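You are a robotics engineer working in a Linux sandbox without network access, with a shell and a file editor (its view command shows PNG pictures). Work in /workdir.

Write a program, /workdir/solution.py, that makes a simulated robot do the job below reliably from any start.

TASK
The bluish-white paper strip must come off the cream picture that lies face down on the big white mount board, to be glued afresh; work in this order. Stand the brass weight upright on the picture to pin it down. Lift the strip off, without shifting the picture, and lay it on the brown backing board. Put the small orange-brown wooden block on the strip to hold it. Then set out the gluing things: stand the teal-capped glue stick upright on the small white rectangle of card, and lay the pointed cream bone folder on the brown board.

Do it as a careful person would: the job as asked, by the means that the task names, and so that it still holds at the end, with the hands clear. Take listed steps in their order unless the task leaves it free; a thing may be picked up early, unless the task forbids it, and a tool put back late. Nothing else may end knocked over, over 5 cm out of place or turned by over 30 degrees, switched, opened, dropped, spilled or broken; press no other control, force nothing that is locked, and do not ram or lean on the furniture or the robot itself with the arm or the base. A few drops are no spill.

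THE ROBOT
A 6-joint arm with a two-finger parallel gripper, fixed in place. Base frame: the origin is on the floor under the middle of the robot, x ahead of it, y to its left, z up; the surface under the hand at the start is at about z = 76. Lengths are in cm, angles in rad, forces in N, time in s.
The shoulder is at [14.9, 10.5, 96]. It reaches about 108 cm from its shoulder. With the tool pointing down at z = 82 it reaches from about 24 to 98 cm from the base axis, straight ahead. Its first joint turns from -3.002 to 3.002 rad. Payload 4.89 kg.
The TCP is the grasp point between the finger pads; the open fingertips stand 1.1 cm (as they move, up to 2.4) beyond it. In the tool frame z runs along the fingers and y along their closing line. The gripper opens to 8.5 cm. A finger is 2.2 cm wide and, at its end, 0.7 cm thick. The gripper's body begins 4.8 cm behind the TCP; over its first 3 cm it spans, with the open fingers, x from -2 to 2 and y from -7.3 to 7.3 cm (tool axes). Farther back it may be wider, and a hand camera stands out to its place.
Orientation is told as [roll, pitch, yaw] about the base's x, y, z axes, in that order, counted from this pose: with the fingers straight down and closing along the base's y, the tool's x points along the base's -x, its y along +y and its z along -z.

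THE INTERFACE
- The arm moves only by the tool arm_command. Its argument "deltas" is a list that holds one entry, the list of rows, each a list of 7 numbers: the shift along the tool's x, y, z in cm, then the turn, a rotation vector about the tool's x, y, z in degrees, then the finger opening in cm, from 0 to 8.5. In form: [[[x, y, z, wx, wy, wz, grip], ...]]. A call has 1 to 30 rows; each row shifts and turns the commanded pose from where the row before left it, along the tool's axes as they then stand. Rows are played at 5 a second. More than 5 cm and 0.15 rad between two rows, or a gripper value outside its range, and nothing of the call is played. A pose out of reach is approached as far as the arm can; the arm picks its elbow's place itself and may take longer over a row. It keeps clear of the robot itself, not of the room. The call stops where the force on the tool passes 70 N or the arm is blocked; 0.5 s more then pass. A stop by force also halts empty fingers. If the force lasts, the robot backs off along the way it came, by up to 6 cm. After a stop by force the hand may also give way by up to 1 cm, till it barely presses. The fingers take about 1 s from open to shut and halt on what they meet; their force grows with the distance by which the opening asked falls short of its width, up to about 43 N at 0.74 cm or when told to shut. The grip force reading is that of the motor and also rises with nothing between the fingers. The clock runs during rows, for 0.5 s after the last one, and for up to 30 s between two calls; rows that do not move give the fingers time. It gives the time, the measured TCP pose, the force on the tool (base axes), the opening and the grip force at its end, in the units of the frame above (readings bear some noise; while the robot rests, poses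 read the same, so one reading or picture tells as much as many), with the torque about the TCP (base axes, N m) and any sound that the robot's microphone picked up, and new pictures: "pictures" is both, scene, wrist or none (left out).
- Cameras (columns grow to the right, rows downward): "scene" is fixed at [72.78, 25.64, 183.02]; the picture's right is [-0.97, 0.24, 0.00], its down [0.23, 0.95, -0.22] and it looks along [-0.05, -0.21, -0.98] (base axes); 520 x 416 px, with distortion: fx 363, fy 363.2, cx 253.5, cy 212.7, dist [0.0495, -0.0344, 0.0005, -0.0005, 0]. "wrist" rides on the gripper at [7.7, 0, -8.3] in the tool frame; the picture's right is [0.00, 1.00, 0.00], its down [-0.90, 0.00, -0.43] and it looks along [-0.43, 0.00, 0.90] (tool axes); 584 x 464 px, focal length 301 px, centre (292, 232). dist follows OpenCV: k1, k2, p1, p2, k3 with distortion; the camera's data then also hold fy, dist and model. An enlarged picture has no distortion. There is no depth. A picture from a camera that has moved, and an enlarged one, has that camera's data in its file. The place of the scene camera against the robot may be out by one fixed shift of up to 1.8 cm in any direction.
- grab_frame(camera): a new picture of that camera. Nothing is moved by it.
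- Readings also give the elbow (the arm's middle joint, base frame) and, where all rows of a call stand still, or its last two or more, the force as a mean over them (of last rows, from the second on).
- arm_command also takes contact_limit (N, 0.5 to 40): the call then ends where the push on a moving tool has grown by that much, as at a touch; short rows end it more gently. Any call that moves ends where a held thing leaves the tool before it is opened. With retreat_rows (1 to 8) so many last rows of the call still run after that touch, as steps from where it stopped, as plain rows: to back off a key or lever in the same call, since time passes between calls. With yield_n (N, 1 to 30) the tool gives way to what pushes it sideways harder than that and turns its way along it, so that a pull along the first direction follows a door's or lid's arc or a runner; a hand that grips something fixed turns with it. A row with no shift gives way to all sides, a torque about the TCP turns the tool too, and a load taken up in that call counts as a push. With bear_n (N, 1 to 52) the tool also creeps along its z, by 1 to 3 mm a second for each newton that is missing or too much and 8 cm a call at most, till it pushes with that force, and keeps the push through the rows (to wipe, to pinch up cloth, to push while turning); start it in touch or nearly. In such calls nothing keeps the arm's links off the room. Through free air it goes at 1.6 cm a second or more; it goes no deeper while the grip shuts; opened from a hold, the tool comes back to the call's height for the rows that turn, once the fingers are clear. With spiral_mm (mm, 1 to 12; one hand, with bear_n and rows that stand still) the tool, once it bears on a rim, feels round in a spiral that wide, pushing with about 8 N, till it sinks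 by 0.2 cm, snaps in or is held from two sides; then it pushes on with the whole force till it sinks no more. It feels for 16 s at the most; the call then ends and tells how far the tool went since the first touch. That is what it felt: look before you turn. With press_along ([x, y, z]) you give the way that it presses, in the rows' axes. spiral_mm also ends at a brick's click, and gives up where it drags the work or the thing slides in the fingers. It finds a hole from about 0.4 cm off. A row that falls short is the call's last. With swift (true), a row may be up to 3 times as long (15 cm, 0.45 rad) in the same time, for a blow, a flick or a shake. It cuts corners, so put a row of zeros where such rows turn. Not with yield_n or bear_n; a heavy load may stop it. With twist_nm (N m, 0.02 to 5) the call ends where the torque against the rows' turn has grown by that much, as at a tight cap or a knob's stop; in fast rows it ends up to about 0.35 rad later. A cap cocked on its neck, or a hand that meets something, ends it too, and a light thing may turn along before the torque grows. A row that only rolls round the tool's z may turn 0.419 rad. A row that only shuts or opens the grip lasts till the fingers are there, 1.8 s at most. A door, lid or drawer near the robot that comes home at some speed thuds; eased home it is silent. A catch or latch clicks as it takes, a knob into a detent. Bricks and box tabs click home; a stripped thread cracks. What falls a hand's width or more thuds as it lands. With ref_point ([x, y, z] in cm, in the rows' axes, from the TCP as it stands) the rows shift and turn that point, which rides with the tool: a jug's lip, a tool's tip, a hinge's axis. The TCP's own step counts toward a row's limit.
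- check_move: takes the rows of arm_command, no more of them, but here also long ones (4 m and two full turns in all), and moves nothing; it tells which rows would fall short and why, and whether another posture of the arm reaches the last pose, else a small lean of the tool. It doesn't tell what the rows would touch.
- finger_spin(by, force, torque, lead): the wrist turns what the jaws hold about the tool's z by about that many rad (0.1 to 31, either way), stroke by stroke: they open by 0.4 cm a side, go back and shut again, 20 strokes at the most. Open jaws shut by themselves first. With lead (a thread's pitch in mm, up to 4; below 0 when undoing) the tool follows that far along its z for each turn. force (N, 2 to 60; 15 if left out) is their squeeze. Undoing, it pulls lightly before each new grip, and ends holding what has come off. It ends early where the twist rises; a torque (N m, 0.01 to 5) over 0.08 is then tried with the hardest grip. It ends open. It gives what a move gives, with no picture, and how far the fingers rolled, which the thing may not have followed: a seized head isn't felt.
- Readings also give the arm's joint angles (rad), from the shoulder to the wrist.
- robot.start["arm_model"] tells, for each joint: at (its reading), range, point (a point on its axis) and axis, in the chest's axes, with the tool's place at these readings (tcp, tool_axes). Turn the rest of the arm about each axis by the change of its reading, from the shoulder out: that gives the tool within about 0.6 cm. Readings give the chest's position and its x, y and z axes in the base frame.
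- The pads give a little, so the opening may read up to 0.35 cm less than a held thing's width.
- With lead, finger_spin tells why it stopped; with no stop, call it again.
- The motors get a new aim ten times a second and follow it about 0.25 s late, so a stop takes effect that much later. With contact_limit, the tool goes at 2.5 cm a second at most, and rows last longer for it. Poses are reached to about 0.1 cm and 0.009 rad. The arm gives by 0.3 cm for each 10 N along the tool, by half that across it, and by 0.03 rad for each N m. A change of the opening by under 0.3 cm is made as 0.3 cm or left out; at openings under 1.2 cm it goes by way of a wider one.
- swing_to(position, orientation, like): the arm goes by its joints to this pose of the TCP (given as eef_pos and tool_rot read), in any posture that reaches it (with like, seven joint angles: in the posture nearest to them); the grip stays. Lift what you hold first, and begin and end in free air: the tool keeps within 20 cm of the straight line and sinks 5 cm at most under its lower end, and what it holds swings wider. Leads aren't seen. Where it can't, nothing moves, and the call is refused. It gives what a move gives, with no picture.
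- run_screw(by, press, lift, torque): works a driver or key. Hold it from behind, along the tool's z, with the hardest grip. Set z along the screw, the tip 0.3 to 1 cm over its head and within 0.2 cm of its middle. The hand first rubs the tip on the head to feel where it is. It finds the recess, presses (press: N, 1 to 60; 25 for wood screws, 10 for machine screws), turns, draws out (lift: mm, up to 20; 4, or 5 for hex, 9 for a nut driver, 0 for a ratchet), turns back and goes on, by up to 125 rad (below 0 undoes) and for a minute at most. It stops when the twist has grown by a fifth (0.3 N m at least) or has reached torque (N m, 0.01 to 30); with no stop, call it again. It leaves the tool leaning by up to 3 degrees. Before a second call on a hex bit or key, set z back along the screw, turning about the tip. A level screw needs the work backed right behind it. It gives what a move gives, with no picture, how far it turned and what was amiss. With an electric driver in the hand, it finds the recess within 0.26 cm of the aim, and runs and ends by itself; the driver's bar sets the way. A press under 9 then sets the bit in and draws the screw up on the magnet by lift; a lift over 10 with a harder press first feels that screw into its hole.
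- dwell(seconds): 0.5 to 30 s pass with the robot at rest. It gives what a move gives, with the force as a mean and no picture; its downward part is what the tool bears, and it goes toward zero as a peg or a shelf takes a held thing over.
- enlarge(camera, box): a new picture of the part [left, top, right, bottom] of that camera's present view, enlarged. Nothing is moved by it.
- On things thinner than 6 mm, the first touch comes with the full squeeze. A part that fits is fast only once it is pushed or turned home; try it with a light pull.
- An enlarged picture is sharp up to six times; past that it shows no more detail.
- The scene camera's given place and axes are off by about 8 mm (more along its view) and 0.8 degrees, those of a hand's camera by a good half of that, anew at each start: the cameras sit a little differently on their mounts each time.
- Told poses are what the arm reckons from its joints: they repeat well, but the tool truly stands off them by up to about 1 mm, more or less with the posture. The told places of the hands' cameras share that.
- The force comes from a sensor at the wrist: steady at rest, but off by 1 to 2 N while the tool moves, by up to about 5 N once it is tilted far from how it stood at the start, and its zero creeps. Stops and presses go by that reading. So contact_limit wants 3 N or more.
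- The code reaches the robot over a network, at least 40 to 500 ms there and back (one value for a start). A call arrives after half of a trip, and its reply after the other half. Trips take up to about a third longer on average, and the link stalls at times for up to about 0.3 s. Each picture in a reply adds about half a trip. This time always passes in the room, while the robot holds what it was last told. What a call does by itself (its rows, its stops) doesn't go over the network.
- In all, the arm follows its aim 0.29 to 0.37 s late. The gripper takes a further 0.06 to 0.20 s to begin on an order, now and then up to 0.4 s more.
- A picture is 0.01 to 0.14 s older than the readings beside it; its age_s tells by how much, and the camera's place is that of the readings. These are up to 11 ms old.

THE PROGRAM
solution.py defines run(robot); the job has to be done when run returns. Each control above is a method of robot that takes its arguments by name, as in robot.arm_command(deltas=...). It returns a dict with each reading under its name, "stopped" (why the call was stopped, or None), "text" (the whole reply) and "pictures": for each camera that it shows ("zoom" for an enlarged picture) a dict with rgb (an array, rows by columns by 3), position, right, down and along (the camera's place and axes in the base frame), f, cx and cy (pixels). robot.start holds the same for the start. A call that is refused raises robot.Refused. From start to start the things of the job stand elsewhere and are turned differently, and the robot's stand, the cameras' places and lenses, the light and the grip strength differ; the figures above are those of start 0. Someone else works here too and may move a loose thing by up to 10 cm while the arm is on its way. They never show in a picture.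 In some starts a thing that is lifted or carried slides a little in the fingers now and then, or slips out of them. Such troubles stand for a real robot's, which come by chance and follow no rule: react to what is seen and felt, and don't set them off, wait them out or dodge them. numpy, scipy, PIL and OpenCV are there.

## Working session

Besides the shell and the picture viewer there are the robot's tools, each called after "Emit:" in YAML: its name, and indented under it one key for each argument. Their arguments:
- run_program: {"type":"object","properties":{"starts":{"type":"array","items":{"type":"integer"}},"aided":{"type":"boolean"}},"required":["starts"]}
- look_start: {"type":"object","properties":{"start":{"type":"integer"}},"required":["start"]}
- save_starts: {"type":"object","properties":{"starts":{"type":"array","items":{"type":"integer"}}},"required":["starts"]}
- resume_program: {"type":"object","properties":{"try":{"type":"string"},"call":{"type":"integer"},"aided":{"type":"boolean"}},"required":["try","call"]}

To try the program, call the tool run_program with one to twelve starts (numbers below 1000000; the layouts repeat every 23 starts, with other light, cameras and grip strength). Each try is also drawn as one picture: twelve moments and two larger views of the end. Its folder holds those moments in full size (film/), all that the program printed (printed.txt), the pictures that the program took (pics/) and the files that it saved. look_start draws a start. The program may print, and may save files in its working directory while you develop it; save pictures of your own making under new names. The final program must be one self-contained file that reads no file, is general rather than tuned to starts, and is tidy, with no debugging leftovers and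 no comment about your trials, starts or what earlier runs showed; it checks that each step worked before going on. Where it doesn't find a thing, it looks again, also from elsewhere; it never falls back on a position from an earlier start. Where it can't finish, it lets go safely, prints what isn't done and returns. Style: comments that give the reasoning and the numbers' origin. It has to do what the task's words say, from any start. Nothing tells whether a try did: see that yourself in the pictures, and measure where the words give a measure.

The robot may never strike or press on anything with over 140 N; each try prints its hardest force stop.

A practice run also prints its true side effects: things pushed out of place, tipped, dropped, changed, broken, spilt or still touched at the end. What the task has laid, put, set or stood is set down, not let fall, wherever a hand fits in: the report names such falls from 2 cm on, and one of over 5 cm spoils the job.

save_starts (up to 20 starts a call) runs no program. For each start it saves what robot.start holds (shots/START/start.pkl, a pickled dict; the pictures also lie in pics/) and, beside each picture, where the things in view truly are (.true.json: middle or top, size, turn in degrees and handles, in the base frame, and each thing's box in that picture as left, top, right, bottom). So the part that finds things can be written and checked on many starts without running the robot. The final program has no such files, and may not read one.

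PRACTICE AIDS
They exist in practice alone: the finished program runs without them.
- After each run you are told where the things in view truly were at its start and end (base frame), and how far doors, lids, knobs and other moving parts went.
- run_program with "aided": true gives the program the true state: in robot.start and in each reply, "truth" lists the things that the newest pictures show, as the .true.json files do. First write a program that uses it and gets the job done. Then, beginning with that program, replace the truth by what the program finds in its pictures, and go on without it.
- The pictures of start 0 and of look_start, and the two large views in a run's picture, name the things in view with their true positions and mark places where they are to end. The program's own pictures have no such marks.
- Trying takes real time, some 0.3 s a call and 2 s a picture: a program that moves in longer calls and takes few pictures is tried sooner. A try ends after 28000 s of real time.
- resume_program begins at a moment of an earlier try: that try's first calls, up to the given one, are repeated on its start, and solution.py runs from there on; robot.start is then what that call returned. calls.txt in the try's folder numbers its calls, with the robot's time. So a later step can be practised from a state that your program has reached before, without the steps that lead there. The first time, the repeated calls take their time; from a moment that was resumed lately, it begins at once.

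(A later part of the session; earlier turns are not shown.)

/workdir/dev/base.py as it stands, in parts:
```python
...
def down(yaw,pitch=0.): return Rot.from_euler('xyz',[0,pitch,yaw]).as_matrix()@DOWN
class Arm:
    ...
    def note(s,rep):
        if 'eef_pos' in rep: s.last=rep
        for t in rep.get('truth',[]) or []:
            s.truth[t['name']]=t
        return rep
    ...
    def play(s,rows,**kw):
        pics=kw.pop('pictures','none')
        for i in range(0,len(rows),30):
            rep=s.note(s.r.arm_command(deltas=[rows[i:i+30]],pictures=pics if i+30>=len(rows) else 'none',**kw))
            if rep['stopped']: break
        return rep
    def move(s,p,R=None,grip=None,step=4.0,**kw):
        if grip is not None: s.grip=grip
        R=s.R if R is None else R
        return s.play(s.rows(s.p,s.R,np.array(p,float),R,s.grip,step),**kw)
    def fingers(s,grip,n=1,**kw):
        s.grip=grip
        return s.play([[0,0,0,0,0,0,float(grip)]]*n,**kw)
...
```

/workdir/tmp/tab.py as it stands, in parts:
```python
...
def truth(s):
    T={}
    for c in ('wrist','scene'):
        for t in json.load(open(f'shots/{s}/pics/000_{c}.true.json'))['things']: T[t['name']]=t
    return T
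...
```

```bash
cd /workdir && grep -B8 -A3 'picture moved' runs/031_start0/log.txt | cut -c1-170 | head -30; echo; awk '/^lay_folder/{f=1} f' runs/031_start43/log.txt | sed -n '8,32p' | cut -c1-170; echo;  awk '/^lay_folder/{f=1} f' runs/031_start5/log.txt | grep -A3 -B1 '^carry' | cut -c1-170
```

```text
  view 11 strip True folder(66.1,-33.6) e0.20|mount(87.3,-27.0) e0.20|strip(80.7,-27.6) e0.10|weight(86.7,-20.2) e0.44
pinch  
   #35 t68 n1 [80.75, -27.48, 94.45] [-0.0, -0.0, 0.06] F [0.1, -0.2, 0.0] w 4.24 gf 0.1   
   #36 t72 n21 [80.63, -27.53, 83.98] [0.01, 0.0, 0.07] F [0.1, -0.4, 0.7] w 4.24 gf 0.1 {'contact_limit': 6}  
   #37 t75 n9 [80.6, -27.61, 79.54] [0.0, 0.0, 0.07] F [0.4, -0.1, -0.2] w 4.24 gf 0.1 {'contact_limit': 6}  
  view 12 gone? strip False [0.94, 0.48]
   #39 t79 n22 [80.59, -27.58, 78.46] [0.0, 0.0, 0.07] F [0.4, -0.7, 0.8] w 4.24 gf 0.2 {'contact_limit': 3} stopped in row 15: the force on the tool changed b 
   #40 t80 n4 [80.6, -27.58, 78.45] [0.0, 0.0, 0.07] F [-0.3, -0.4, 4.5] w 4.28 gf 0.1 {'bear_n': 4}  
      picture moved [[97.1, -40.5, 76.2], [78.5, -13.6, 76.2]]
      T strip [80.9, -28.1, 76.2] [[84.2, -41.6, 76.2], [77.5, -14.7, 76.3]] top 77.1 0.99
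   #41 t90 n11 [80.6, -27.68, 78.64] [-0.01, -0.0, 0.06] F [-0.8, -1.8, 3.4] w 0.17 gf 12.4 {'bear_n': 4}  
   #42 t91 n1 [80.6, -27.68, 78.64] [-0.01, -0.0, 0.06] F [-0.7, -1.7, 4.0] w 0.17 gf 12.5   

  view 50 folder True folder(70.1,-25.2) e0.21
pick  
   #148 t272 n1 [70.03, -25.23, 90.54] [-0.01, -0.0, -1.46] F [0.3, -0.7, 0.2] w 4.09 gf 0.1   
   #149 t275 n14 [70.13, -25.24, 83.95] [0.0, 0.0, -1.46] F [0.3, -0.6, 0.5] w 4.09 gf 0.0 {'contact_limit': 6}  
   #150 t278 n8 [70.16, -25.15, 80.01] [0.0, 0.0, -1.46] F [0.1, -0.2, 0.2] w 4.09 gf 0.0 {'contact_limit': 6}  
  view 51 gone? folder False [0.82, 0.86]
   #152 t280 n2 [70.16, -25.15, 79.31] [0.0, 0.0, -1.46] F [0.0, -0.2, 0.5] w 4.09 gf 0.1 {'contact_limit': 6}  
   #153 t283 n17 [70.18, -25.15, 78.23] [0.0, 0.0, -1.46] F [0.2, -0.5, 1.3] w 4.09 gf 0.0 {'contact_limit': 3} stopped in row 14: the force on the tool changed b 
   #154 t284 n1 [70.2, -25.16, 78.45] [0.0, 0.0, -1.46] F [0.3, -0.3, 0.4] w 4.09 gf 0.0   
  view 52 gone? folder False [0.82, 0.63]
   #156 t287 n6 [70.2, -25.17, 78.44] [0.0, 0.0, -1.46] F [0.2, -0.1, 0.6] w 2.2 gf 33.8   
carry   board 
  route 26 h 2 2 2 2 2 2 2 2 2 2 2 2 2 2 2 2 2 2 4 4 4 3 3 2 2 2
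      T bone folder [81.8, 18.8, 77.9] 78.0 tilt 1
   #157 t294 n28 [81.8, 18.96, 80.15] [-0.0, -0.01, 1.37] F [0.4, -0.5, 0.0] w 2.16 gf 33.5   
  view 53 board False 
      T bone folder [82.0, 18.6, 77.4] 78.0 tilt 1
   #159 t296 n2 [82.07, 18.78, 79.68] [0.0, 0.0, 1.37] F [-0.2, -0.6, 0.0] w 2.16 gf 33.9 {'contact_limit': 6}  
      T bone folder [82.5, 18.5, 76.6] 78.0 tilt 0
   #160 t297 n30 [82.08, 18.74, 79.27] [0.0, 0.0, 1.37] F [-0.7, -0.6, 2.0] w 0.0 gf 24.1 {'contact_limit': 3} stopped in row 5: the held thing left the tool; th 
abandon 
   #161 t298 n1 [82.08, 18.74, 79.28] [0.0, 0.0, 1.37] F [0.2, -0.2, 0.4] w 0.0 gf 24.3   
let_go 
      T bone folder [83.2, 18.3, 76.6] 79.0 tilt 0
   #162 t300 n2 [82.08, 18.74, 79.27] [0.0, 0.0, 1.37] F [0.0, -0.3, 0.5] w 4.0 gf 0.0   

   #134 t270 n6 [71.97, -34.22, 78.6] [-0.0, 0.01, -1.63] F [-0.3, -0.8, 0.7] w 2.2 gf 41.8   
carry   board 
  route 47 h 2 2 2 2 2 2 2 2 2 2 2 2 2 2 2 2 2 2 2 2 2 2 2 2 2 2 2 2 2 2 2 2 2 2 2 2 2 2 2 2 2 2 2 2 2 2 2
      T bone folder [73.2, -13.2, 76.4] 167.0 tilt 1
   #135 t277 n30 [72.75, -12.3, 80.21] [-0.01, 0.0, -0.04] F [-0.7, -0.6, 1.1] w 0.0 gf 32.8  stopped in row 21: the held thing left the tool; t 
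--
   #155 t314 n6 [73.23, -13.15, 78.59] [0.0, -0.0, -0.2] F [-0.3, 0.2, 1.2] w 2.2 gf 42.2   
carry   board 
  route 30 h 2 2 2 2 2 2 2 2 2 2 2 2 2 2 2 2 2 2 2 2 2 2 2 2 2 2 2 2 2 2
      T bone folder [70.0, -9.8, 76.4] 168.0 tilt 1
   #156 t318 n30 [67.35, -7.2, 80.23] [-0.0, -0.01, -0.2] F [-0.4, -0.3, 0.5] w 0.0 gf 33.7  stopped in row 8: the held thing left the tool; th 
--
   #175 t352 n6 [70.14, -9.8, 78.58] [0.01, -0.0, -0.19] F [-0.3, 0.0, 0.4] w 2.2 gf 42.0   
carry   board 
  route 24 h 2 2 2 2 2 2 2 2 2 2 2 2 2 2 2 2 2 2 2 2 2 2 2 2
      T bone folder [76.8, 7.9, 76.5] -116.0 tilt 2
   #176 t357 n26 [78.6, 10.91, 80.05] [-0.0, 0.0, 1.19] F [-0.3, -0.3, 0.9] w 0.0 gf 31.0  stopped in row 17: the held thing left the tool; t 
--
   #196 t392 n6 [78.53, 11.44, 78.87] [0.0, -0.0, 1.13] F [-0.4, 0.1, 0.8] w 2.2 gf 41.0   
carry   board 
  route 12 h 2 2 2 2 2 2 2 2 2 2 2 2
      T bone folder [84.8, 26.8, 78.1] -112.0 tilt 2
   #197 t396 n14 [86.28, 30.46, 80.45] [0.0, 0.0, 1.19] F [0.0, -0.2, 0.0] w 2.2 gf 42.0   
```

```bash
cd /workdir && cat > dev/e16.py <<'EOF'
def run(robot):
    a=Arm(robot); a.grip=4.2
    def rd(tag,r): print(tag,r['eef_pos'][2],r['tool_rot'],'F',r['ft_force'],'T',r['ft_torque'])
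    def still(tag,n=4,**kw): rd(tag,a.fingers(4.2,n,**kw))
    a.move(a.p+(0,0,0.5))
    for i in range(2): still('free')
    rd('dwell',a.note(robot.dwell(seconds=1)))
    a.move(a.p-(0,0,1),step=0.1,contact_limit=3)
    for i in range(2): still('b4',bear_n=4)
    still('b10',bear_n=10); still('b10',bear_n=10); still('b4',bear_n=4)
    for deg in (0.5,0.5,-1.5,-0.5,-0.5):
        a.play([[0,0,0,deg,0,0,4.2]]+[[0,0,0,0,0,0,4.2]]*4,bear_n=4); rd('roll %.1f'%deg,a.last)
EOF
cat dev/base.py dev/e16.py > solution.py
```

```text
(no output)
```

Emit:
resume_program:
  try: "031_start0"
  call: 39
  aided: false

```text
start 0: the program ran to its end; ended at 102 s after 15 calls; force stops 0; side effects: strip is still touched; picture: runs/032_start0/film.png
truly, at the start (base frame, cm): brass paper weight middle [68.5, -2.3, 78.2], turned 161.0 degrees; watercolour picture middle [87.5, -27.0, 76.1], its own corners [[96.3, -40.8, 76.2], [95.2, -12.6, 76.2], [78.8, -13.2, 76.2], [79.9, -41.5, 76.2]], 100% lying open; picture's paper strip middle [80.7, -27.5, 76.2], its own corners [[84.2, -42.1, 76.3], [81.9, -12.5, 76.3], [77.2, -12.8, 76.2], [79.5, -42.5, 76.2]], 100% lying open; brown backing board middle [88.5, 28.7, 76.1], turned -102.0 degrees; pine offcut middle [65.4, -20.0, 76.7], turned -49.0 degrees; glue stick middle [61.0, -11.3, 80.8], turned 128.0 degrees; mount board offcut middle [51.2, -33.9, 76.1], turned -21.0 degrees; bone folder middle [66.3, -33.6, 76.3], turned -163.0 degrees; green pencil middle [49.5, -11.5, 76.4], turned 74.0 degrees; left turn button middle [59.7, 3.1, 79.2], turned to 0.0 degrees (shut 0.0, open 90.0); far turn button middle [46.0, 20.9, 79.2], turned to 0.0 degrees (shut 0.0, open 90.0)
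truly, at the end (base frame, cm): brass paper weight middle [87.0, -19.9, 78.2], turned -138.0 degrees; watercolour picture middle [87.6, -27.0, 76.1], its own corners [[96.5, -40.8, 76.2], [95.1, -12.5, 76.2], [78.7, -13.3, 76.2], [80.1, -41.5, 76.2]], 100% lying open; picture's paper strip middle [80.8, -27.5, 76.2], its own corners [[84.2, -42.2, 76.3], [82.0, -12.6, 76.3], [77.4, -12.9, 76.3], [79.6, -42.5, 76.2]], 100% lying open; brown backing board middle [88.5, 28.7, 76.1], turned -102.0 degrees; pine offcut middle [65.4, -20.0, 76.7], turned -49.0 degrees; glue stick middle [61.0, -11.3, 80.8], turned 128.0 degrees; mount board offcut middle [51.2, -33.9, 76.1], turned -21.0 degrees; bone folder middle [66.3, -33.6, 76.3], turned -163.0 degrees; white mount board middle [87.4, -26.8, 76.1], turned 92.0 degrees; aluminium ruler middle [67.8, -53.3, 76.4], turned 92.0 degrees; third length of tape middle [83.6, -59.2, 77.5], its own corners [[85.1, -60.1, 76.1], [82.0, -59.0, 76.1], [81.9, -59.1, 79.0], [85.0, -60.0, 79.0]], 18% lying open; opened tape roll middle [82.9, -61.4, 77.5], turned 90.0 degrees; green pencil middle [49.5, -11.5, 76.4], turned 74.0 degrees; left turn button middle [59.7, 3.1, 79.2], turned to 0.0 degrees (shut 0.0, open 90.0)
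truly, parts that move: left turn button turns from 0 (shut) to 90 (open) degrees: 0 at the start, 0 to 0 on the way, 0 at the end; far turn button turns from 0 (shut) to 90 (open) degrees: 0 at the start, 0 to 0 on the way, 0 at the end; near turn button turns from 0 (shut) to 90 (open) degrees: 0 at the start, 0 to 0 on the way, 0 at the end; right turn button turns from 0 (shut) to 90 (open) degrees: 0 at the start, 0 to 0 on the way, 0 at the end
free 78.98 [0.0, 0.0, 0.066] F [-0.3, -0.3, -0.8] T [0.05, -0.05, -0.01]
free 78.98 [0.0, 0.0, 0.066] F [-0.1, 0.1, -0.5] T [0.0, -0.02, 0.0]
dwell 78.98 [0.0, 0.0, 0.066] F [-0.4, 0.2, -0.9] T [-0.02, -0.06, 0.0]
b4 78.46 [0.0, 0.0, 0.066] F [-1.0, 0.6, 3.4] T [-0.01, 0.01, 0.0]
b4 78.46 [0.0, 0.0, 0.066] F [-0.9, 0.7, 3.5] T [-0.01, 0.03, 0.01]
b10 78.45 [0.002, 0.0, 0.066] F [-2.9, 1.0, 11.2] T [0.16, 0.13, 0.01]
b10 78.45 [0.002, 0.0, 0.066] F [-3.0, 1.6, 11.3] T [0.09, 0.14, 0.02]
b4 78.46 [0.0, 0.0, 0.066] F [-1.2, 1.2, 4.2] T [-0.02, 0.02, 0.0]
roll 0.5 78.48 [-0.009, -0.005, 0.066] F [-1.3, 0.7, 4.7] T [0.11, 0.01, 0.02]
roll 0.5 78.5 [-0.019, -0.002, 0.061] F [-0.7, 1.1, 4.7] T [0.08, 0.01, 0.02]
roll -1.5 78.47 [0.0, -0.005, 0.061] F [-0.1, -0.1, 3.0] T [0.03, 0.04, 0.01]
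roll -0.5 78.45 [0.007, 0.0, 0.059] F [-1.2, 0.8, 4.4] T [-0.16, 0.04, -0.02]
roll -0.5 78.46 [0.014, -0.003, 0.058] F [-1.0, 0.8, 4.1] T [-0.18, 0.02, -0.02]
```

```bash
cd /workdir && cat > dev/e14.py <<'EOF'
def pic(a):
    c=np.array(a.truth['watercolour picture']['own_corners'])[:,:2]; m=c.mean(0)
    e=(c[1]-c[0])+(c[2]-c[3]); s=a.truth["picture's paper strip"]
    return 'pic %.2f'%np.degrees(np.arctan2(e[1],e[0])), np.round(m,2).tolist(), 'strip',s['centre'],s['top_z']
def run(robot):
    a=Arm(robot); a.note(robot.grab_frame(camera='wrist')); print(*pic(a))
    def go(gs,n):
        r=a.play([[0,0,0,0,0,0,float(g)] for g in gs],**({'bear_n':n} if n else {})); print('g %.1f t%.1f w %.2f'%(gs[-1],r['t'],r['width']),r['eef_pos'],r['tool_rot'][:2],r['ft_force'],*pic(a))
    go([4.2]*4,4)
    for g in (3.7,3.2,2.7,2.2,1.7): go([g],4)
    go([1.2,0.7,0.2,0,0,0],4)
EOF
cat dev/base.py dev/e14.py > solution.py
```

```text
(no output)
```

Emit:
resume_program:
  try: "031_start0"
  call: 39
  aided: true

```text
start 0: the program ran to its end; ended at 88 s after 8 calls; force stops 0; side effects: strip is still touched; picture: runs/033_start0/film.png
truly, at the start (base frame, cm): brass paper weight middle [68.5, -2.3, 78.2], turned 161.0 degrees; watercolour picture middle [87.5, -27.0, 76.1], its own corners [[96.3, -40.8, 76.2], [95.2, -12.6, 76.2], [78.8, -13.2, 76.2], [79.9, -41.5, 76.2]], 100% lying open; picture's paper strip middle [80.7, -27.5, 76.2], its own corners [[84.2, -42.1, 76.3], [81.9, -12.5, 76.3], [77.2, -12.8, 76.2], [79.5, -42.5, 76.2]], 100% lying open; brown backing board middle [88.5, 28.7, 76.1], turned -102.0 degrees; pine offcut middle [65.4, -20.0, 76.7], turned -49.0 degrees; glue stick middle [61.0, -11.3, 80.8], turned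 128.0 degrees; mount board offcut middle [51.2, -33.9, 76.1], turned -21.0 degrees; bone folder middle [66.3, -33.6, 76.3], turned -163.0 degrees; green pencil middle [49.5, -11.5, 76.4], turned 74.0 degrees; left turn button middle [59.7, 3.1, 79.2], turned to 0.0 degrees (shut 0.0, open 90.0); far turn button middle [46.0, 20.9, 79.2], turned to 0.0 degrees (shut 0.0, open 90.0)
truly, at the end (base frame, cm): brass paper weight middle [86.9, -20.0, 78.2], turned -136.0 degrees; watercolour picture middle [87.9, -27.1, 76.1], its own corners [[97.4, -40.4, 76.2], [94.6, -12.2, 76.2], [78.3, -13.8, 76.2], [81.1, -42.0, 76.2]], 100% lying open; picture's paper strip middle [80.9, -28.4, 76.2], its own corners [[84.2, -42.3, 76.3], [82.2, -14.3, 76.2], [77.6, -14.6, 76.3], [79.5, -42.6, 76.2]], 100% lying open; brown backing board middle [88.5, 28.7, 76.1], turned -102.0 degrees; pine offcut middle [65.4, -20.0, 76.7], turned -49.0 degrees; glue stick middle [61.0, -11.3, 80.8], turned 128.0 degrees; mount board offcut middle [51.2, -33.9, 76.1], turned -21.0 degrees; bone folder middle [66.3, -33.6, 76.3], turned -163.0 degrees; white mount board middle [87.4, -26.8, 76.1], turned 92.0 degrees; eraser middle [80.7, -52.5, 76.9], turned 33.0 degrees; aluminium ruler middle [67.8, -53.3, 76.4], turned 92.0 degrees; third length of tape middle [83.6, -59.2, 77.5], its own corners [[85.1, -60.1, 76.1], [82.0, -59.0, 76.1], [81.9, -59.1, 79.0], [85.0, -60.0, 79.0]], 18% lying open; opened tape roll middle [82.9, -61.4, 77.5], turned 90.0 degrees; green pencil middle [49.5, -11.5, 76.4], turned 74.0 degrees; left turn button middle [59.7, 3.1, 79.2], turned to 0.0 degrees (shut 0.0, open 90.0)
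truly, parts that move: left turn button turns from 0 (shut) to 90 (open) degrees: 0 at the start, 0 to 0 on the way, 0 at the end; far turn button turns from 0 (shut) to 90 (open) degrees: 0 at the start, 0 to 0 on the way, 0 at the end
pic 92.23 [87.55, -27.02] strip [80.7, -27.5, 76.2] 76.3
g 4.2 t80.6 w 4.28 [80.62, -27.6, 78.43] [0.0, 0.0] [-0.1, -0.1, 4.5] pic 92.23 [87.55, -27.02] strip [80.7, -27.5, 76.2] 76.3
g 3.7 t81.6 w 3.59 [80.61, -27.55, 78.53] [-0.007, -0.007] [1.0, 1.5, 4.2] pic 93.75 [87.67, -27.05] strip [80.8, -27.8, 76.2] 76.3
g 3.2 t82.7 w 3.13 [80.64, -27.58, 78.56] [-0.003, -0.008] [1.0, 2.0, 4.5] pic 94.56 [87.78, -27.05] strip [80.9, -28.0, 76.2] 76.3
g 2.7 t83.8 w 2.69 [80.68, -27.61, 78.63] [-0.002, -0.008] [0.8, 1.6, 4.0] pic 94.56 [87.78, -27.05] strip [80.6, -28.1, 76.2] 76.8
g 2.2 t84.8 w 2.08 [80.67, -27.55, 78.66] [-0.007, -0.009] [2.3, 1.6, 4.6] pic 95.47 [87.85, -27.1] strip [80.5, -28.2, 76.2] 77.0
g 1.7 t85.9 w 1.64 [80.67, -27.65, 78.64] [-0.003, -0.002] [0.6, 1.5, 3.8] pic 95.57 [87.88, -27.1] strip [80.3, -28.3, 76.2] 77.0
g 0.0 t88.3 w 0.17 [80.63, -27.62, 78.64] [-0.003, -0.003] [-0.3, 1.7, 5.0] pic 95.67 [87.85, -27.1] strip [80.9, -28.4, 76.2] 77.0
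```

```bash
cd /workdir && python3 - <<'EOF'
s=open('dev/e14.py').read()
s=s[:s.index('    go([4.2]*4,4)')]+'''    go([4.2]*4,10)
    for g in (3.7,3.2): go([g],10)
    go([3.2]*4,4)
    go([2.7,2.2,1.7],4)
    go([1.2,0.7,0.2,0,0,0],4)
'''
open('dev/e14.py','w').write(s)
EOF
cat dev/base.py dev/e14.py > solution.py
```

```text
(no output)
```

Emit:
resume_program:
  try: "031_start0"
  call: 39
  aided: true

```text
start 0: the program ran to its end; ended at 93 s after 7 calls; force stops 0; side effects: strip is still touched; picture: runs/034_start0/film.png
truly, at the start (base frame, cm): brass paper weight middle [68.5, -2.3, 78.2], turned 161.0 degrees; watercolour picture middle [87.5, -27.0, 76.1], its own corners [[96.3, -40.8, 76.2], [95.2, -12.6, 76.2], [78.8, -13.2, 76.2], [79.9, -41.5, 76.2]], 100% lying open; picture's paper strip middle [80.7, -27.5, 76.2], its own corners [[84.2, -42.1, 76.3], [81.9, -12.5, 76.3], [77.2, -12.8, 76.2], [79.5, -42.5, 76.2]], 100% lying open; brown backing board middle [88.5, 28.7, 76.1], turned -102.0 degrees; pine offcut middle [65.4, -20.0, 76.7], turned -49.0 degrees; glue stick middle [61.0, -11.3, 80.8], turned 128.0 degrees; mount board offcut middle [51.2, -33.9, 76.1], turned -21.0 degrees; bone folder middle [66.3, -33.6, 76.3], turned -163.0 degrees; green pencil middle [49.5, -11.5, 76.4], turned 74.0 degrees; left turn button middle [59.7, 3.1, 79.2], turned to 0.0 degrees (shut 0.0, open 90.0); far turn button middle [46.0, 20.9, 79.2], turned to 0.0 degrees (shut 0.0, open 90.0)
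truly, at the end (base frame, cm): brass paper weight middle [87.0, -19.9, 78.2], turned -138.0 degrees; watercolour picture middle [87.7, -27.0, 76.1], its own corners [[96.8, -40.6, 76.2], [95.0, -12.4, 76.2], [78.6, -13.4, 76.2], [80.4, -41.7, 76.2]], 100% lying open; picture's paper strip middle [80.9, -27.7, 76.3], its own corners [[84.1, -40.7, 76.2], [82.3, -14.4, 76.2], [77.7, -14.7, 76.3], [79.5, -41.0, 76.2]], 96% lying open; brown backing board middle [88.5, 28.7, 76.1], turned -102.0 degrees; pine offcut middle [65.4, -20.0, 76.7], turned -49.0 degrees; glue stick middle [61.0, -11.3, 80.8], turned 128.0 degrees; mount board offcut middle [51.2, -33.9, 76.1], turned -21.0 degrees; bone folder middle [66.3, -33.6, 76.3], turned -163.0 degrees; white mount board middle [87.4, -26.8, 76.1], turned 92.0 degrees; eraser middle [80.7, -52.5, 76.9], turned 33.0 degrees; aluminium ruler middle [67.8, -53.3, 76.4], turned 92.0 degrees; third length of tape middle [83.6, -59.2, 77.5], its own corners [[85.1, -60.1, 76.1], [82.0, -59.0, 76.1], [81.9, -59.1, 79.0], [85.0, -60.0, 79.0]], 18% lying open; opened tape roll middle [82.9, -61.4, 77.5], turned 90.0 degrees; green pencil middle [49.5, -11.5, 76.4], turned 74.0 degrees; left turn button middle [59.7, 3.1, 79.2], turned to 0.0 degrees (shut 0.0, open 90.0)
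truly, parts that move: left turn button turns from 0 (shut) to 90 (open) degrees: 0 at the start, 0 to 0 on the way, 0 at the end; far turn button turns from 0 (shut) to 90 (open) degrees: 0 at the start, 0 to 0 on the way, 0 at the end
pic 92.23 [87.55, -27.02] strip [80.7, -27.5, 76.2] 76.3
g 4.2 t80.6 w 4.28 [80.62, -27.61, 78.42] [0.002, 0.0] [-1.9, 0.7, 10.1] pic 92.23 [87.55, -27.02] strip [80.7, -27.5, 76.2] 76.3
g 3.7 t81.6 w 3.57 [80.66, -27.54, 78.52] [0.0, -0.007] [-0.2, 3.1, 10.5] pic 93.75 [87.72, -27.05] strip [80.9, -27.7, 76.2] 76.4
g 3.2 t82.7 w 3.23 [80.7, -27.56, 78.55] [-0.003, -0.005] [-0.1, 3.1, 10.4] pic 93.96 [87.72, -27.05] strip [80.8, -27.8, 76.2] 76.9
g 3.2 t84.2 w 3.19 [80.69, -27.58, 78.57] [-0.005, -0.005] [0.5, 1.4, 4.2] pic 94.05 [87.75, -27.08] strip [80.7, -27.9, 76.2] 77.0
g 1.7 t86.2 w 1.55 [80.65, -27.65, 78.64] [-0.001, -0.007] [0.4, 0.9, 4.0] pic 94.06 [87.75, -27.05] strip [80.6, -27.8, 76.3] 77.6
g 0.0 t93.1 w 0.17 [80.64, -27.7, 78.65] [-0.009, -0.002] [-1.1, -1.0, 3.5] pic 93.65 [87.7, -27.02] strip [80.9, -27.7, 76.3] 77.8
```

```bash
cd /workdir && python3 - <<'EOF'
s=open('dev/e14.py').read()
s=s[:s.index('    go([4.2]*4,')]+'''    go([4.2]*4,4)
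    for g in (3.7,3.2,2.7): go([g],0)
    go([2.2,1.7],0)
    go([1.2,0.7,0.2,0,0,0],0)
'''
open('dev/e14.py','w').write(s)
EOF
cat dev/base.py dev/e14.py > solution.py
```

```text
(no output)
```

Emit:
resume_program:
  try: "031_start0"
  call: 39
  aided: true

```text
start 0: the program ran to its end; ended at 92 s after 7 calls; force stops 0; side effects: picture is still touched; strip is still touched; picture: runs/035_start0/film.png
truly, at the start (base frame, cm): brass paper weight middle [68.5, -2.3, 78.2], turned 161.0 degrees; watercolour picture middle [87.5, -27.0, 76.1], its own corners [[96.3, -40.8, 76.2], [95.2, -12.6, 76.2], [78.8, -13.2, 76.2], [79.9, -41.5, 76.2]], 100% lying open; picture's paper strip middle [80.7, -27.5, 76.2], its own corners [[84.2, -42.1, 76.3], [81.9, -12.5, 76.3], [77.2, -12.8, 76.2], [79.5, -42.5, 76.2]], 100% lying open; brown backing board middle [88.5, 28.7, 76.1], turned -102.0 degrees; pine offcut middle [65.4, -20.0, 76.7], turned -49.0 degrees; glue stick middle [61.0, -11.3, 80.8], turned 128.0 degrees; mount board offcut middle [51.2, -33.9, 76.1], turned -21.0 degrees; bone folder middle [66.3, -33.6, 76.3], turned -163.0 degrees; green pencil middle [49.5, -11.5, 76.4], turned 74.0 degrees; left turn button middle [59.7, 3.1, 79.2], turned to 0.0 degrees (shut 0.0, open 90.0); far turn button middle [46.0, 20.9, 79.2], turned to 0.0 degrees (shut 0.0, open 90.0)
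truly, at the end (base frame, cm): brass paper weight middle [86.9, -20.0, 78.2], turned -135.0 degrees; watercolour picture middle [87.9, -27.1, 76.1], its own corners [[97.5, -40.3, 76.2], [94.5, -12.2, 76.2], [78.2, -13.9, 76.2], [81.2, -42.1, 76.2]], 100% lying open; picture's paper strip middle [80.9, -28.5, 76.2], its own corners [[84.2, -42.3, 76.3], [82.0, -14.3, 76.2], [77.4, -14.7, 76.3], [79.6, -42.7, 76.2]], 100% lying open; brown backing board middle [88.5, 28.7, 76.1], turned -102.0 degrees; pine offcut middle [65.4, -20.0, 76.7], turned -49.0 degrees; glue stick middle [61.0, -11.3, 80.8], turned 128.0 degrees; mount board offcut middle [51.2, -33.9, 76.1], turned -21.0 degrees; bone folder middle [66.3, -33.6, 76.3], turned -163.0 degrees; white mount board middle [87.4, -26.8, 76.1], turned 92.0 degrees; aluminium ruler middle [67.8, -53.3, 76.4], turned 92.0 degrees; third length of tape middle [83.6, -59.2, 77.5], its own corners [[85.1, -60.1, 76.1], [82.0, -59.0, 76.1], [81.9, -59.1, 79.0], [85.0, -60.0, 79.0]], 18% lying open; opened tape roll middle [82.9, -61.4, 77.5], turned 90.0 degrees; green pencil middle [49.5, -11.5, 76.4], turned 74.0 degrees; left turn button middle [59.7, 3.1, 79.2], turned to 0.0 degrees (shut 0.0, open 90.0)
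truly, parts that move: left turn button turns from 0 (shut) to 90 (open) degrees: 0 at the start, 0 to 0 on the way, 0 at the end; far turn button turns from 0 (shut) to 90 (open) degrees: 0 at the start, 0 to 0 on the way, 0 at the end
pic 92.23 [87.55, -27.02] strip [80.7, -27.5, 76.2] 76.3
g 4.2 t80.6 w 4.28 [80.62, -27.6, 78.43] [0.0, 0.0] [-0.1, -0.1, 4.5] pic 92.23 [87.55, -27.02] strip [80.7, -27.5, 76.2] 76.3
g 3.7 t81.6 w 3.59 [80.62, -27.52, 78.52] [-0.007, -0.007] [0.9, 1.7, 5.8] pic 93.75 [87.67, -27.05] strip [80.8, -27.7, 76.2] 76.3
g 3.2 t82.7 w 3.15 [80.65, -27.56, 78.56] [-0.001, -0.009] [0.3, 2.4, 5.5] pic 94.56 [87.78, -27.05] strip [80.9, -28.0, 76.2] 76.3
g 2.7 t83.8 w 2.60 [80.7, -27.56, 78.6] [-0.007, -0.007] [1.4, 3.0, 6.2] pic 96.08 [87.85, -27.12] strip [81.0, -28.3, 76.2] 76.3
g 1.7 t85.0 w 1.55 [80.7, -27.67, 78.62] [0.0, -0.002] [-0.5, 1.6, 5.2] pic 96.30 [87.9, -27.15] strip [80.3, -28.5, 76.2] 77.0
g 0.0 t92.3 w 0.17 [80.66, -27.67, 78.6] [-0.003, -0.005] [0.3, 0.5, 6.7] pic 96.08 [87.85, -27.12] strip [80.9, -28.5, 76.2] 77.0
```

```bash
cd /workdir && cat > dev/e17.py <<'EOF'
def pic(a):
    c=np.array(a.truth['watercolour picture']['own_corners'])[:,:2]; e=(c[1]-c[0])+(c[2]-c[3])
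    s=np.array(a.truth["picture's paper strip"]['own_corners'])[:,:2]; d=((s[1]-s[0])+(s[2]-s[3]))/2
    return np.degrees(np.arctan2(e[1],e[0])), s.mean(0), d/np.linalg.norm(d), np.linalg.norm(d)
def run(robot):
    a=Arm(robot); a.grip=4.2; a.note(robot.grab_frame(camera='wrist')); R=down(a.last['tool_rot'][2])
    def go(gs,n): a.grip=gs[-1]; return a.play([[0,0,0,0,0,0,float(g)] for g in gs],bear_n=n)
    for off,op in TRIALS:
        a.move(a.p+(0,0,2.5)); a.fingers(op,2); _,m,d,_=pic(a)
        a.move(np.r_[m+off*d,81],R); a.move(np.r_[m+off*d,76.25+np.interp(op,[3,4,5,6.5,8.5],[2.35,2.23,2.09,1.74,1.06])+0.4],R)
        a.move(a.p-(0,0,1),step=0.1,contact_limit=3); go([op]*4,4)
        t0,m0,_,l0=pic(a); r=go([op-0.4,op-0.4],4); t1,m1,_,l1=pic(a); top=a.truth["picture's paper strip"]['top_z']
        print('off %.1f op %.1f w %.2f turn %.2f shift %.2f short %.2f top %.1f'%(off,op,r['width'],t1-t0,(m1-m0)@d,l0-l1,top),r['ft_force'])
        go([op,op],4)
TRIALS=[(0,3.4),(0,3.0),(0,2.5),(0,5.0),(0,6.0),(0,7.0),(-5,4.2),(-5.4,4.2),(-5.8,4.2),(-6.2,4.2),(-9,3.4),(-9.4,3.4),(-9.8,3.4),(-10.2,3.4)]
EOF
cat dev/base.py dev/e17.py > solution.py
```

```text
(no output)
```

Emit:
resume_program:
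  try: "031_start0"
  call: 39
  aided: true

```text
start 0: the program ran to its end; ended at 218 s after 113 calls; force stops 0; side effects: strip is still touched; picture: runs/036_start0/film.png
truly, at the start (base frame, cm): brass paper weight middle [68.5, -2.3, 78.2], turned 161.0 degrees; watercolour picture middle [87.5, -27.0, 76.1], its own corners [[96.3, -40.8, 76.2], [95.2, -12.6, 76.2], [78.8, -13.2, 76.2], [79.9, -41.5, 76.2]], 100% lying open; picture's paper strip middle [80.7, -27.5, 76.2], its own corners [[84.2, -42.1, 76.3], [81.9, -12.5, 76.3], [77.2, -12.8, 76.2], [79.5, -42.5, 76.2]], 100% lying open; brown backing board middle [88.5, 28.7, 76.1], turned -102.0 degrees; pine offcut middle [65.4, -20.0, 76.7], turned -49.0 degrees; glue stick middle [61.0, -11.3, 80.8], turned 128.0 degrees; mount board offcut middle [51.2, -33.9, 76.1], turned -21.0 degrees; bone folder middle [66.3, -33.6, 76.3], turned -163.0 degrees; green pencil middle [49.5, -11.5, 76.4], turned 74.0 degrees; left turn button middle [59.7, 3.1, 79.2], turned to 0.0 degrees (shut 0.0, open 90.0); far turn button middle [46.0, 20.9, 79.2], turned to 0.0 degrees (shut 0.0, open 90.0)
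truly, at the end (base frame, cm): brass paper weight middle [87.0, -19.9, 78.2], turned -139.0 degrees; watercolour picture middle [87.5, -27.0, 76.1], its own corners [[96.3, -40.8, 76.2], [95.2, -12.6, 76.2], [78.8, -13.2, 76.2], [79.9, -41.5, 76.2]], 100% lying open; picture's paper strip middle [80.7, -27.6, 76.3], its own corners [[84.2, -42.1, 76.2], [81.2, -12.7, 76.3], [76.6, -13.3, 76.3], [79.5, -42.3, 76.2]], 100% lying open; brown backing board middle [88.5, 28.7, 76.1], turned -102.0 degrees; pine offcut middle [65.4, -20.0, 76.7], turned -49.0 degrees; glue stick middle [61.0, -11.3, 80.8], turned 128.0 degrees; mount board offcut middle [51.2, -33.9, 76.1], turned -21.0 degrees; bone folder middle [66.3, -33.6, 76.3], turned -163.0 degrees; white mount board middle [87.4, -26.8, 76.1], turned 92.0 degrees; aluminium ruler middle [67.8, -53.3, 76.4], turned 92.0 degrees; green pencil middle [49.5, -11.5, 76.4], turned 74.0 degrees
truly, parts that move: left turn button turns from 0 (shut) to 90 (open) degrees: 0 at the start, 0 to 0 on the way, 0 at the end; far turn button turns from 0 (shut) to 90 (open) degrees: 0 at the start, 0 to 0 on the way, 0 at the end
off 0.0 op 3.4 w 2.88 turn 0.00 shift 0.13 short 0.09 top 76.8 [-0.8, -1.0, 4.8]
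off 0.0 op 3.0 w 2.52 turn 0.00 shift -0.01 short 0.45 top 77.0 [-0.3, -0.4, 4.9]
off 0.0 op 2.5 w 2.08 turn 0.00 shift 0.01 short 0.40 top 76.9 [0.4, 1.0, 3.9]
off 0.0 op 5.0 w 4.51 turn 0.00 shift -0.02 short 0.56 top 77.5 [-0.4, 0.8, 5.5]
off 0.0 op 6.0 w 5.56 turn 0.00 shift -0.03 short 0.45 top 77.6 [0.0, 0.2, 3.6]
off 0.0 op 7.0 w 6.55 turn 0.00 shift -0.03 short 0.45 top 77.6 [0.1, 0.4, 3.6]
off -5.0 op 4.2 w 3.67 turn 0.00 shift 0.05 short 0.51 top 77.1 [-0.6, 0.5, 5.6]
off -5.4 op 4.2 w 3.72 turn 0.00 shift 0.01 short 0.40 top 77.1 [-0.2, 0.4, 3.8]
off -5.8 op 4.2 w 3.67 turn 0.00 shift -0.01 short 0.54 top 77.1 [-0.4, 0.9, 4.5]
off -6.2 op 4.2 w 3.72 turn 0.00 shift 0.02 short 0.46 top 77.1 [-0.4, 0.0, 4.5]
off -9.0 op 3.4 w 2.88 turn 0.00 shift -0.04 short 0.51 top 77.4 [-0.9, 1.0, 3.9]
off -9.4 op 3.4 w 2.92 turn 0.00 shift 0.00 short 0.30 top 77.3 [0.9, 0.4, 3.7]
off -9.8 op 3.4 w 2.96 turn 0.00 shift -0.01 short 0.41 top 77.3 [-0.1, 0.5, 4.1]
off -10.2 op 3.4 w 2.92 turn 0.00 shift -0.01 short 0.34 top 77.3 [-0.6, 0.5, 4.2]
```

```bash
cd /workdir && sed -i 's/^TRIALS=.*/TRIALS=[(-6,4.2),(0,6.5),(0,4.2),(-6,4.2)]/' dev/e17.py && cat dev/base.py dev/e17.py > solution.py
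```

```text
(no output)
```

Emit:
resume_program:
  try: "031_start0"
  call: 39
  aided: true

```text
start 0: the program ran to its end; ended at 121 s after 33 calls; force stops 0; side effects: strip is still touched; picture: runs/037_start0/film.png
truly, at the start (base frame, cm): brass paper weight middle [68.5, -2.3, 78.2], turned 161.0 degrees; watercolour picture middle [87.5, -27.0, 76.1], its own corners [[96.3, -40.8, 76.2], [95.2, -12.6, 76.2], [78.8, -13.2, 76.2], [79.9, -41.5, 76.2]], 100% lying open; picture's paper strip middle [80.7, -27.5, 76.2], its own corners [[84.2, -42.1, 76.3], [81.9, -12.5, 76.3], [77.2, -12.8, 76.2], [79.5, -42.5, 76.2]], 100% lying open; brown backing board middle [88.5, 28.7, 76.1], turned -102.0 degrees; pine offcut middle [65.4, -20.0, 76.7], turned -49.0 degrees; glue stick middle [61.0, -11.3, 80.8], turned 128.0 degrees; mount board offcut middle [51.2, -33.9, 76.1], turned -21.0 degrees; bone folder middle [66.3, -33.6, 76.3], turned -163.0 degrees; green pencil middle [49.5, -11.5, 76.4], turned 74.0 degrees; left turn button middle [59.7, 3.1, 79.2], turned to 0.0 degrees (shut 0.0, open 90.0); far turn button middle [46.0, 20.9, 79.2], turned to 0.0 degrees (shut 0.0, open 90.0)
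truly, at the end (base frame, cm): brass paper weight middle [87.0, -19.9, 78.2], turned -139.0 degrees; watercolour picture middle [87.6, -27.0, 76.1], its own corners [[96.3, -40.8, 76.2], [95.2, -12.6, 76.2], [78.8, -13.2, 76.2], [79.9, -41.5, 76.2]], 100% lying open; picture's paper strip middle [80.7, -27.6, 76.2], its own corners [[84.1, -42.2, 76.2], [81.8, -12.7, 76.3], [77.2, -13.0, 76.3], [79.5, -42.5, 76.2]], 100% lying open; brown backing board middle [88.5, 28.7, 76.1], turned -102.0 degrees; pine offcut middle [65.4, -20.0, 76.7], turned -49.0 degrees; glue stick middle [61.0, -11.3, 80.8], turned 128.0 degrees; mount board offcut middle [51.2, -33.9, 76.1], turned -21.0 degrees; bone folder middle [66.3, -33.6, 76.3], turned -163.0 degrees; white mount board middle [87.4, -26.8, 76.1], turned 92.0 degrees; aluminium ruler middle [67.8, -53.3, 76.4], turned 92.0 degrees; opened tape roll middle [82.9, -61.4, 77.5], turned 90.0 degrees; green pencil middle [49.5, -11.5, 76.4], turned 74.0 degrees; left turn button middle [59.7, 3.1, 79.2], turned to 0.0 degrees (shut 0.0, open 90.0)
truly, parts that move: left turn button turns from 0 (shut) to 90 (open) degrees: 0 at the start, 0 to 0 on the way, 0 at the end; far turn button turns from 0 (shut) to 90 (open) degrees: 0 at the start, 0 to 0 on the way, 0 at the end
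off -6.0 op 4.2 w 3.72 turn 0.00 shift 0.06 short 0.50 top 77.2 [-0.8, 0.6, 4.5]
off 0.0 op 6.5 w 6.05 turn 0.00 shift -0.07 short 0.46 top 77.3 [-0.1, 0.1, 4.5]
off 0.0 op 4.2 w 3.67 turn 0.00 shift -0.02 short 0.47 top 77.1 [0.8, 0.1, 3.4]
off -6.0 op 4.2 w 3.72 turn 0.00 shift -0.02 short 0.46 top 77.0 [-0.7, -0.5, 4.5]
```

```bash
cd /workdir && sed -i 's/^TRIALS=.*/TRIALS=[(0.05,4.2),(0.05,4.2),(0.05,6.0),(0.05,4.2),(5,4.2),(9,4.2),(-4,4.2),(-8,4.2),(-11,4.2)]/' dev/e17.py && cat dev/base.py dev/e17.py > solution.py
```

```text
(no output)
```

Emit:
resume_program:
  try: "031_start0"
  call: 39
  aided: true

```text
start 0: the program ran to its end; ended at 168 s after 73 calls; force stops 0; side effects: strip is still touched; picture: runs/038_start0/film.png
truly, at the start (base frame, cm): brass paper weight middle [68.5, -2.3, 78.2], turned 161.0 degrees; watercolour picture middle [87.5, -27.0, 76.1], its own corners [[96.3, -40.8, 76.2], [95.2, -12.6, 76.2], [78.8, -13.2, 76.2], [79.9, -41.5, 76.2]], 100% lying open; picture's paper strip middle [80.7, -27.5, 76.2], its own corners [[84.2, -42.1, 76.3], [81.9, -12.5, 76.3], [77.2, -12.8, 76.2], [79.5, -42.5, 76.2]], 100% lying open; brown backing board middle [88.5, 28.7, 76.1], turned -102.0 degrees; pine offcut middle [65.4, -20.0, 76.7], turned -49.0 degrees; glue stick middle [61.0, -11.3, 80.8], turned 128.0 degrees; mount board offcut middle [51.2, -33.9, 76.1], turned -21.0 degrees; bone folder middle [66.3, -33.6, 76.3], turned -163.0 degrees; green pencil middle [49.5, -11.5, 76.4], turned 74.0 degrees; left turn button middle [59.7, 3.1, 79.2], turned to 0.0 degrees (shut 0.0, open 90.0); far turn button middle [46.0, 20.9, 79.2], turned to 0.0 degrees (shut 0.0, open 90.0)
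truly, at the end (base frame, cm): brass paper weight middle [87.0, -19.9, 78.2], turned -138.0 degrees; watercolour picture middle [87.6, -27.0, 76.1], its own corners [[96.6, -40.7, 76.2], [95.0, -12.5, 76.2], [78.7, -13.4, 76.2], [80.2, -41.6, 76.1]], 100% lying open; picture's paper strip middle [80.8, -27.7, 76.3], its own corners [[83.9, -42.4, 76.2], [82.1, -12.8, 76.2], [77.5, -13.1, 76.2], [79.2, -42.6, 76.2]], 100% lying open; brown backing board middle [88.5, 28.7, 76.1], turned -102.0 degrees; pine offcut middle [65.4, -20.0, 76.7], turned -49.0 degrees; glue stick middle [61.0, -11.3, 80.8], turned 128.0 degrees; mount board offcut middle [51.2, -33.9, 76.1], turned -21.0 degrees; bone folder middle [66.3, -33.6, 76.3], turned -163.0 degrees; white mount board middle [87.4, -26.8, 76.1], turned 92.0 degrees; eraser middle [80.7, -52.5, 76.9], turned 33.0 degrees; aluminium ruler middle [67.8, -53.3, 76.4], turned 92.0 degrees; green pencil middle [49.5, -11.5, 76.4], turned 74.0 degrees
truly, parts that move: left turn button turns from 0 (shut) to 90 (open) degrees: 0 at the start, 0 to 0 on the way, 0 at the end; far turn button turns from 0 (shut) to 90 (open) degrees: 0 at the start, 0 to 0 on the way, 0 at the end; near turn button turns from 0 (shut) to 90 (open) degrees: 0 at the start, 0 to 0 on the way, 0 at the end
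off 0.1 op 4.2 w 3.67 turn 1.31 shift -0.28 short 0.06 top 76.3 [0.5, 1.7, 4.4]
off 0.1 op 4.2 w 3.76 turn 0.00 shift -0.02 short 0.46 top 77.1 [-0.1, 0.5, 4.5]
off 0.1 op 6.0 w 5.48 turn 0.00 shift -0.02 short 0.55 top 77.4 [1.9, 0.7, 3.7]
off 0.1 op 4.2 w 3.72 turn 0.00 shift -0.03 short 0.41 top 77.1 [-0.8, 0.0, 4.7]
off 5.0 op 4.2 w 3.67 turn 0.00 shift -0.04 short 0.42 top 77.2 [-0.5, 0.2, 4.0]
off 9.0 op 4.2 w 3.72 turn 0.00 shift -0.02 short 0.46 top 77.0 [-0.5, 0.4, 4.9]
off -4.0 op 4.2 w 3.76 turn 0.00 shift 0.01 short 0.40 top 77.0 [-0.7, 0.4, 4.8]
off -8.0 op 4.2 w 3.72 turn 0.00 shift 0.00 short 0.40 top 77.1 [0.5, 0.6, 4.7]
off -11.0 op 4.2 w 3.76 turn 0.10 shift -0.05 short 0.30 top 77.0 [-0.1, 1.2, 5.1]
```

```bash
cd /workdir && sed -i 's/^TRIALS=.*/TRIALS=[(0.05,6.2),(0.05,4.2)]/' dev/e17.py && cat dev/base.py dev/e17.py > solution.py
```

```text
(no output)
```

Emit:
resume_program:
  try: "031_start0"
  call: 39
  aided: true

```text
start 0: the program ran to its end; ended at 99 s after 17 calls; force stops 0; side effects: picture is still touched; strip is still touched; picture: runs/039_start0/film.png
truly, at the start (base frame, cm): brass paper weight middle [68.5, -2.3, 78.2], turned 161.0 degrees; watercolour picture middle [87.5, -27.0, 76.1], its own corners [[96.3, -40.8, 76.2], [95.2, -12.6, 76.2], [78.8, -13.2, 76.2], [79.9, -41.5, 76.2]], 100% lying open; picture's paper strip middle [80.7, -27.5, 76.2], its own corners [[84.2, -42.1, 76.3], [81.9, -12.5, 76.3], [77.2, -12.8, 76.2], [79.5, -42.5, 76.2]], 100% lying open; brown backing board middle [88.5, 28.7, 76.1], turned -102.0 degrees; pine offcut middle [65.4, -20.0, 76.7], turned -49.0 degrees; glue stick middle [61.0, -11.3, 80.8], turned 128.0 degrees; mount board offcut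 middle [51.2, -33.9, 76.1], turned -21.0 degrees; bone folder middle [66.3, -33.6, 76.3], turned -163.0 degrees; green pencil middle [49.5, -11.5, 76.4], turned 74.0 degrees; left turn button middle [59.7, 3.1, 79.2], turned to 0.0 degrees (shut 0.0, open 90.0); far turn button middle [46.0, 20.9, 79.2], turned to 0.0 degrees (shut 0.0, open 90.0)
truly, at the end (base frame, cm): brass paper weight middle [87.0, -19.9, 78.2], turned -139.0 degrees; watercolour picture middle [87.5, -27.0, 76.1], its own corners [[96.3, -40.8, 76.2], [95.2, -12.6, 76.2], [78.8, -13.2, 76.2], [79.9, -41.5, 76.2]], 100% lying open; picture's paper strip middle [80.8, -27.6, 76.2], its own corners [[84.2, -42.2, 76.3], [82.0, -12.6, 76.3], [77.3, -13.0, 76.2], [79.6, -42.6, 76.2]], 100% lying open; brown backing board middle [88.5, 28.7, 76.1], turned -102.0 degrees; pine offcut middle [65.4, -20.0, 76.7], turned -49.0 degrees; glue stick middle [61.0, -11.3, 80.8], turned 128.0 degrees; mount board offcut middle [51.2, -33.9, 76.1], turned -21.0 degrees; bone folder middle [66.3, -33.6, 76.3], turned -163.0 degrees; white mount board middle [87.4, -26.8, 76.1], turned 92.0 degrees; eraser middle [80.7, -52.5, 76.9], turned 33.0 degrees; aluminium ruler middle [67.8, -53.3, 76.4], turned 92.0 degrees; third length of tape middle [83.6, -59.2, 77.5], its own corners [[85.1, -60.1, 76.1], [82.0, -59.0, 76.1], [81.9, -59.1, 79.0], [85.0, -60.0, 79.0]], 18% lying open; opened tape roll middle [82.9, -61.4, 77.5], turned 90.0 degrees; green pencil middle [49.5, -11.5, 76.4], turned 74.0 degrees; left turn button middle [59.7, 3.1, 79.2], turned to 0.0 degrees (shut 0.0, open 90.0)
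truly, parts that move: left turn button turns from 0 (shut) to 90 (open) degrees: 0 at the start, 0 to 0 on the way, 0 at the end; far turn button turns from 0 (shut) to 90 (open) degrees: 0 at the start, 0 to 0 on the way, 0 at the end
off 0.1 op 6.2 w 5.67 turn -0.10 shift -0.08 short 0.57 top 77.4 [-0.2, -1.3, 4.6]
off 0.1 op 4.2 w 3.72 turn 0.00 shift -0.05 short 0.27 top 77.0 [-0.1, 0.5, 4.2]
```

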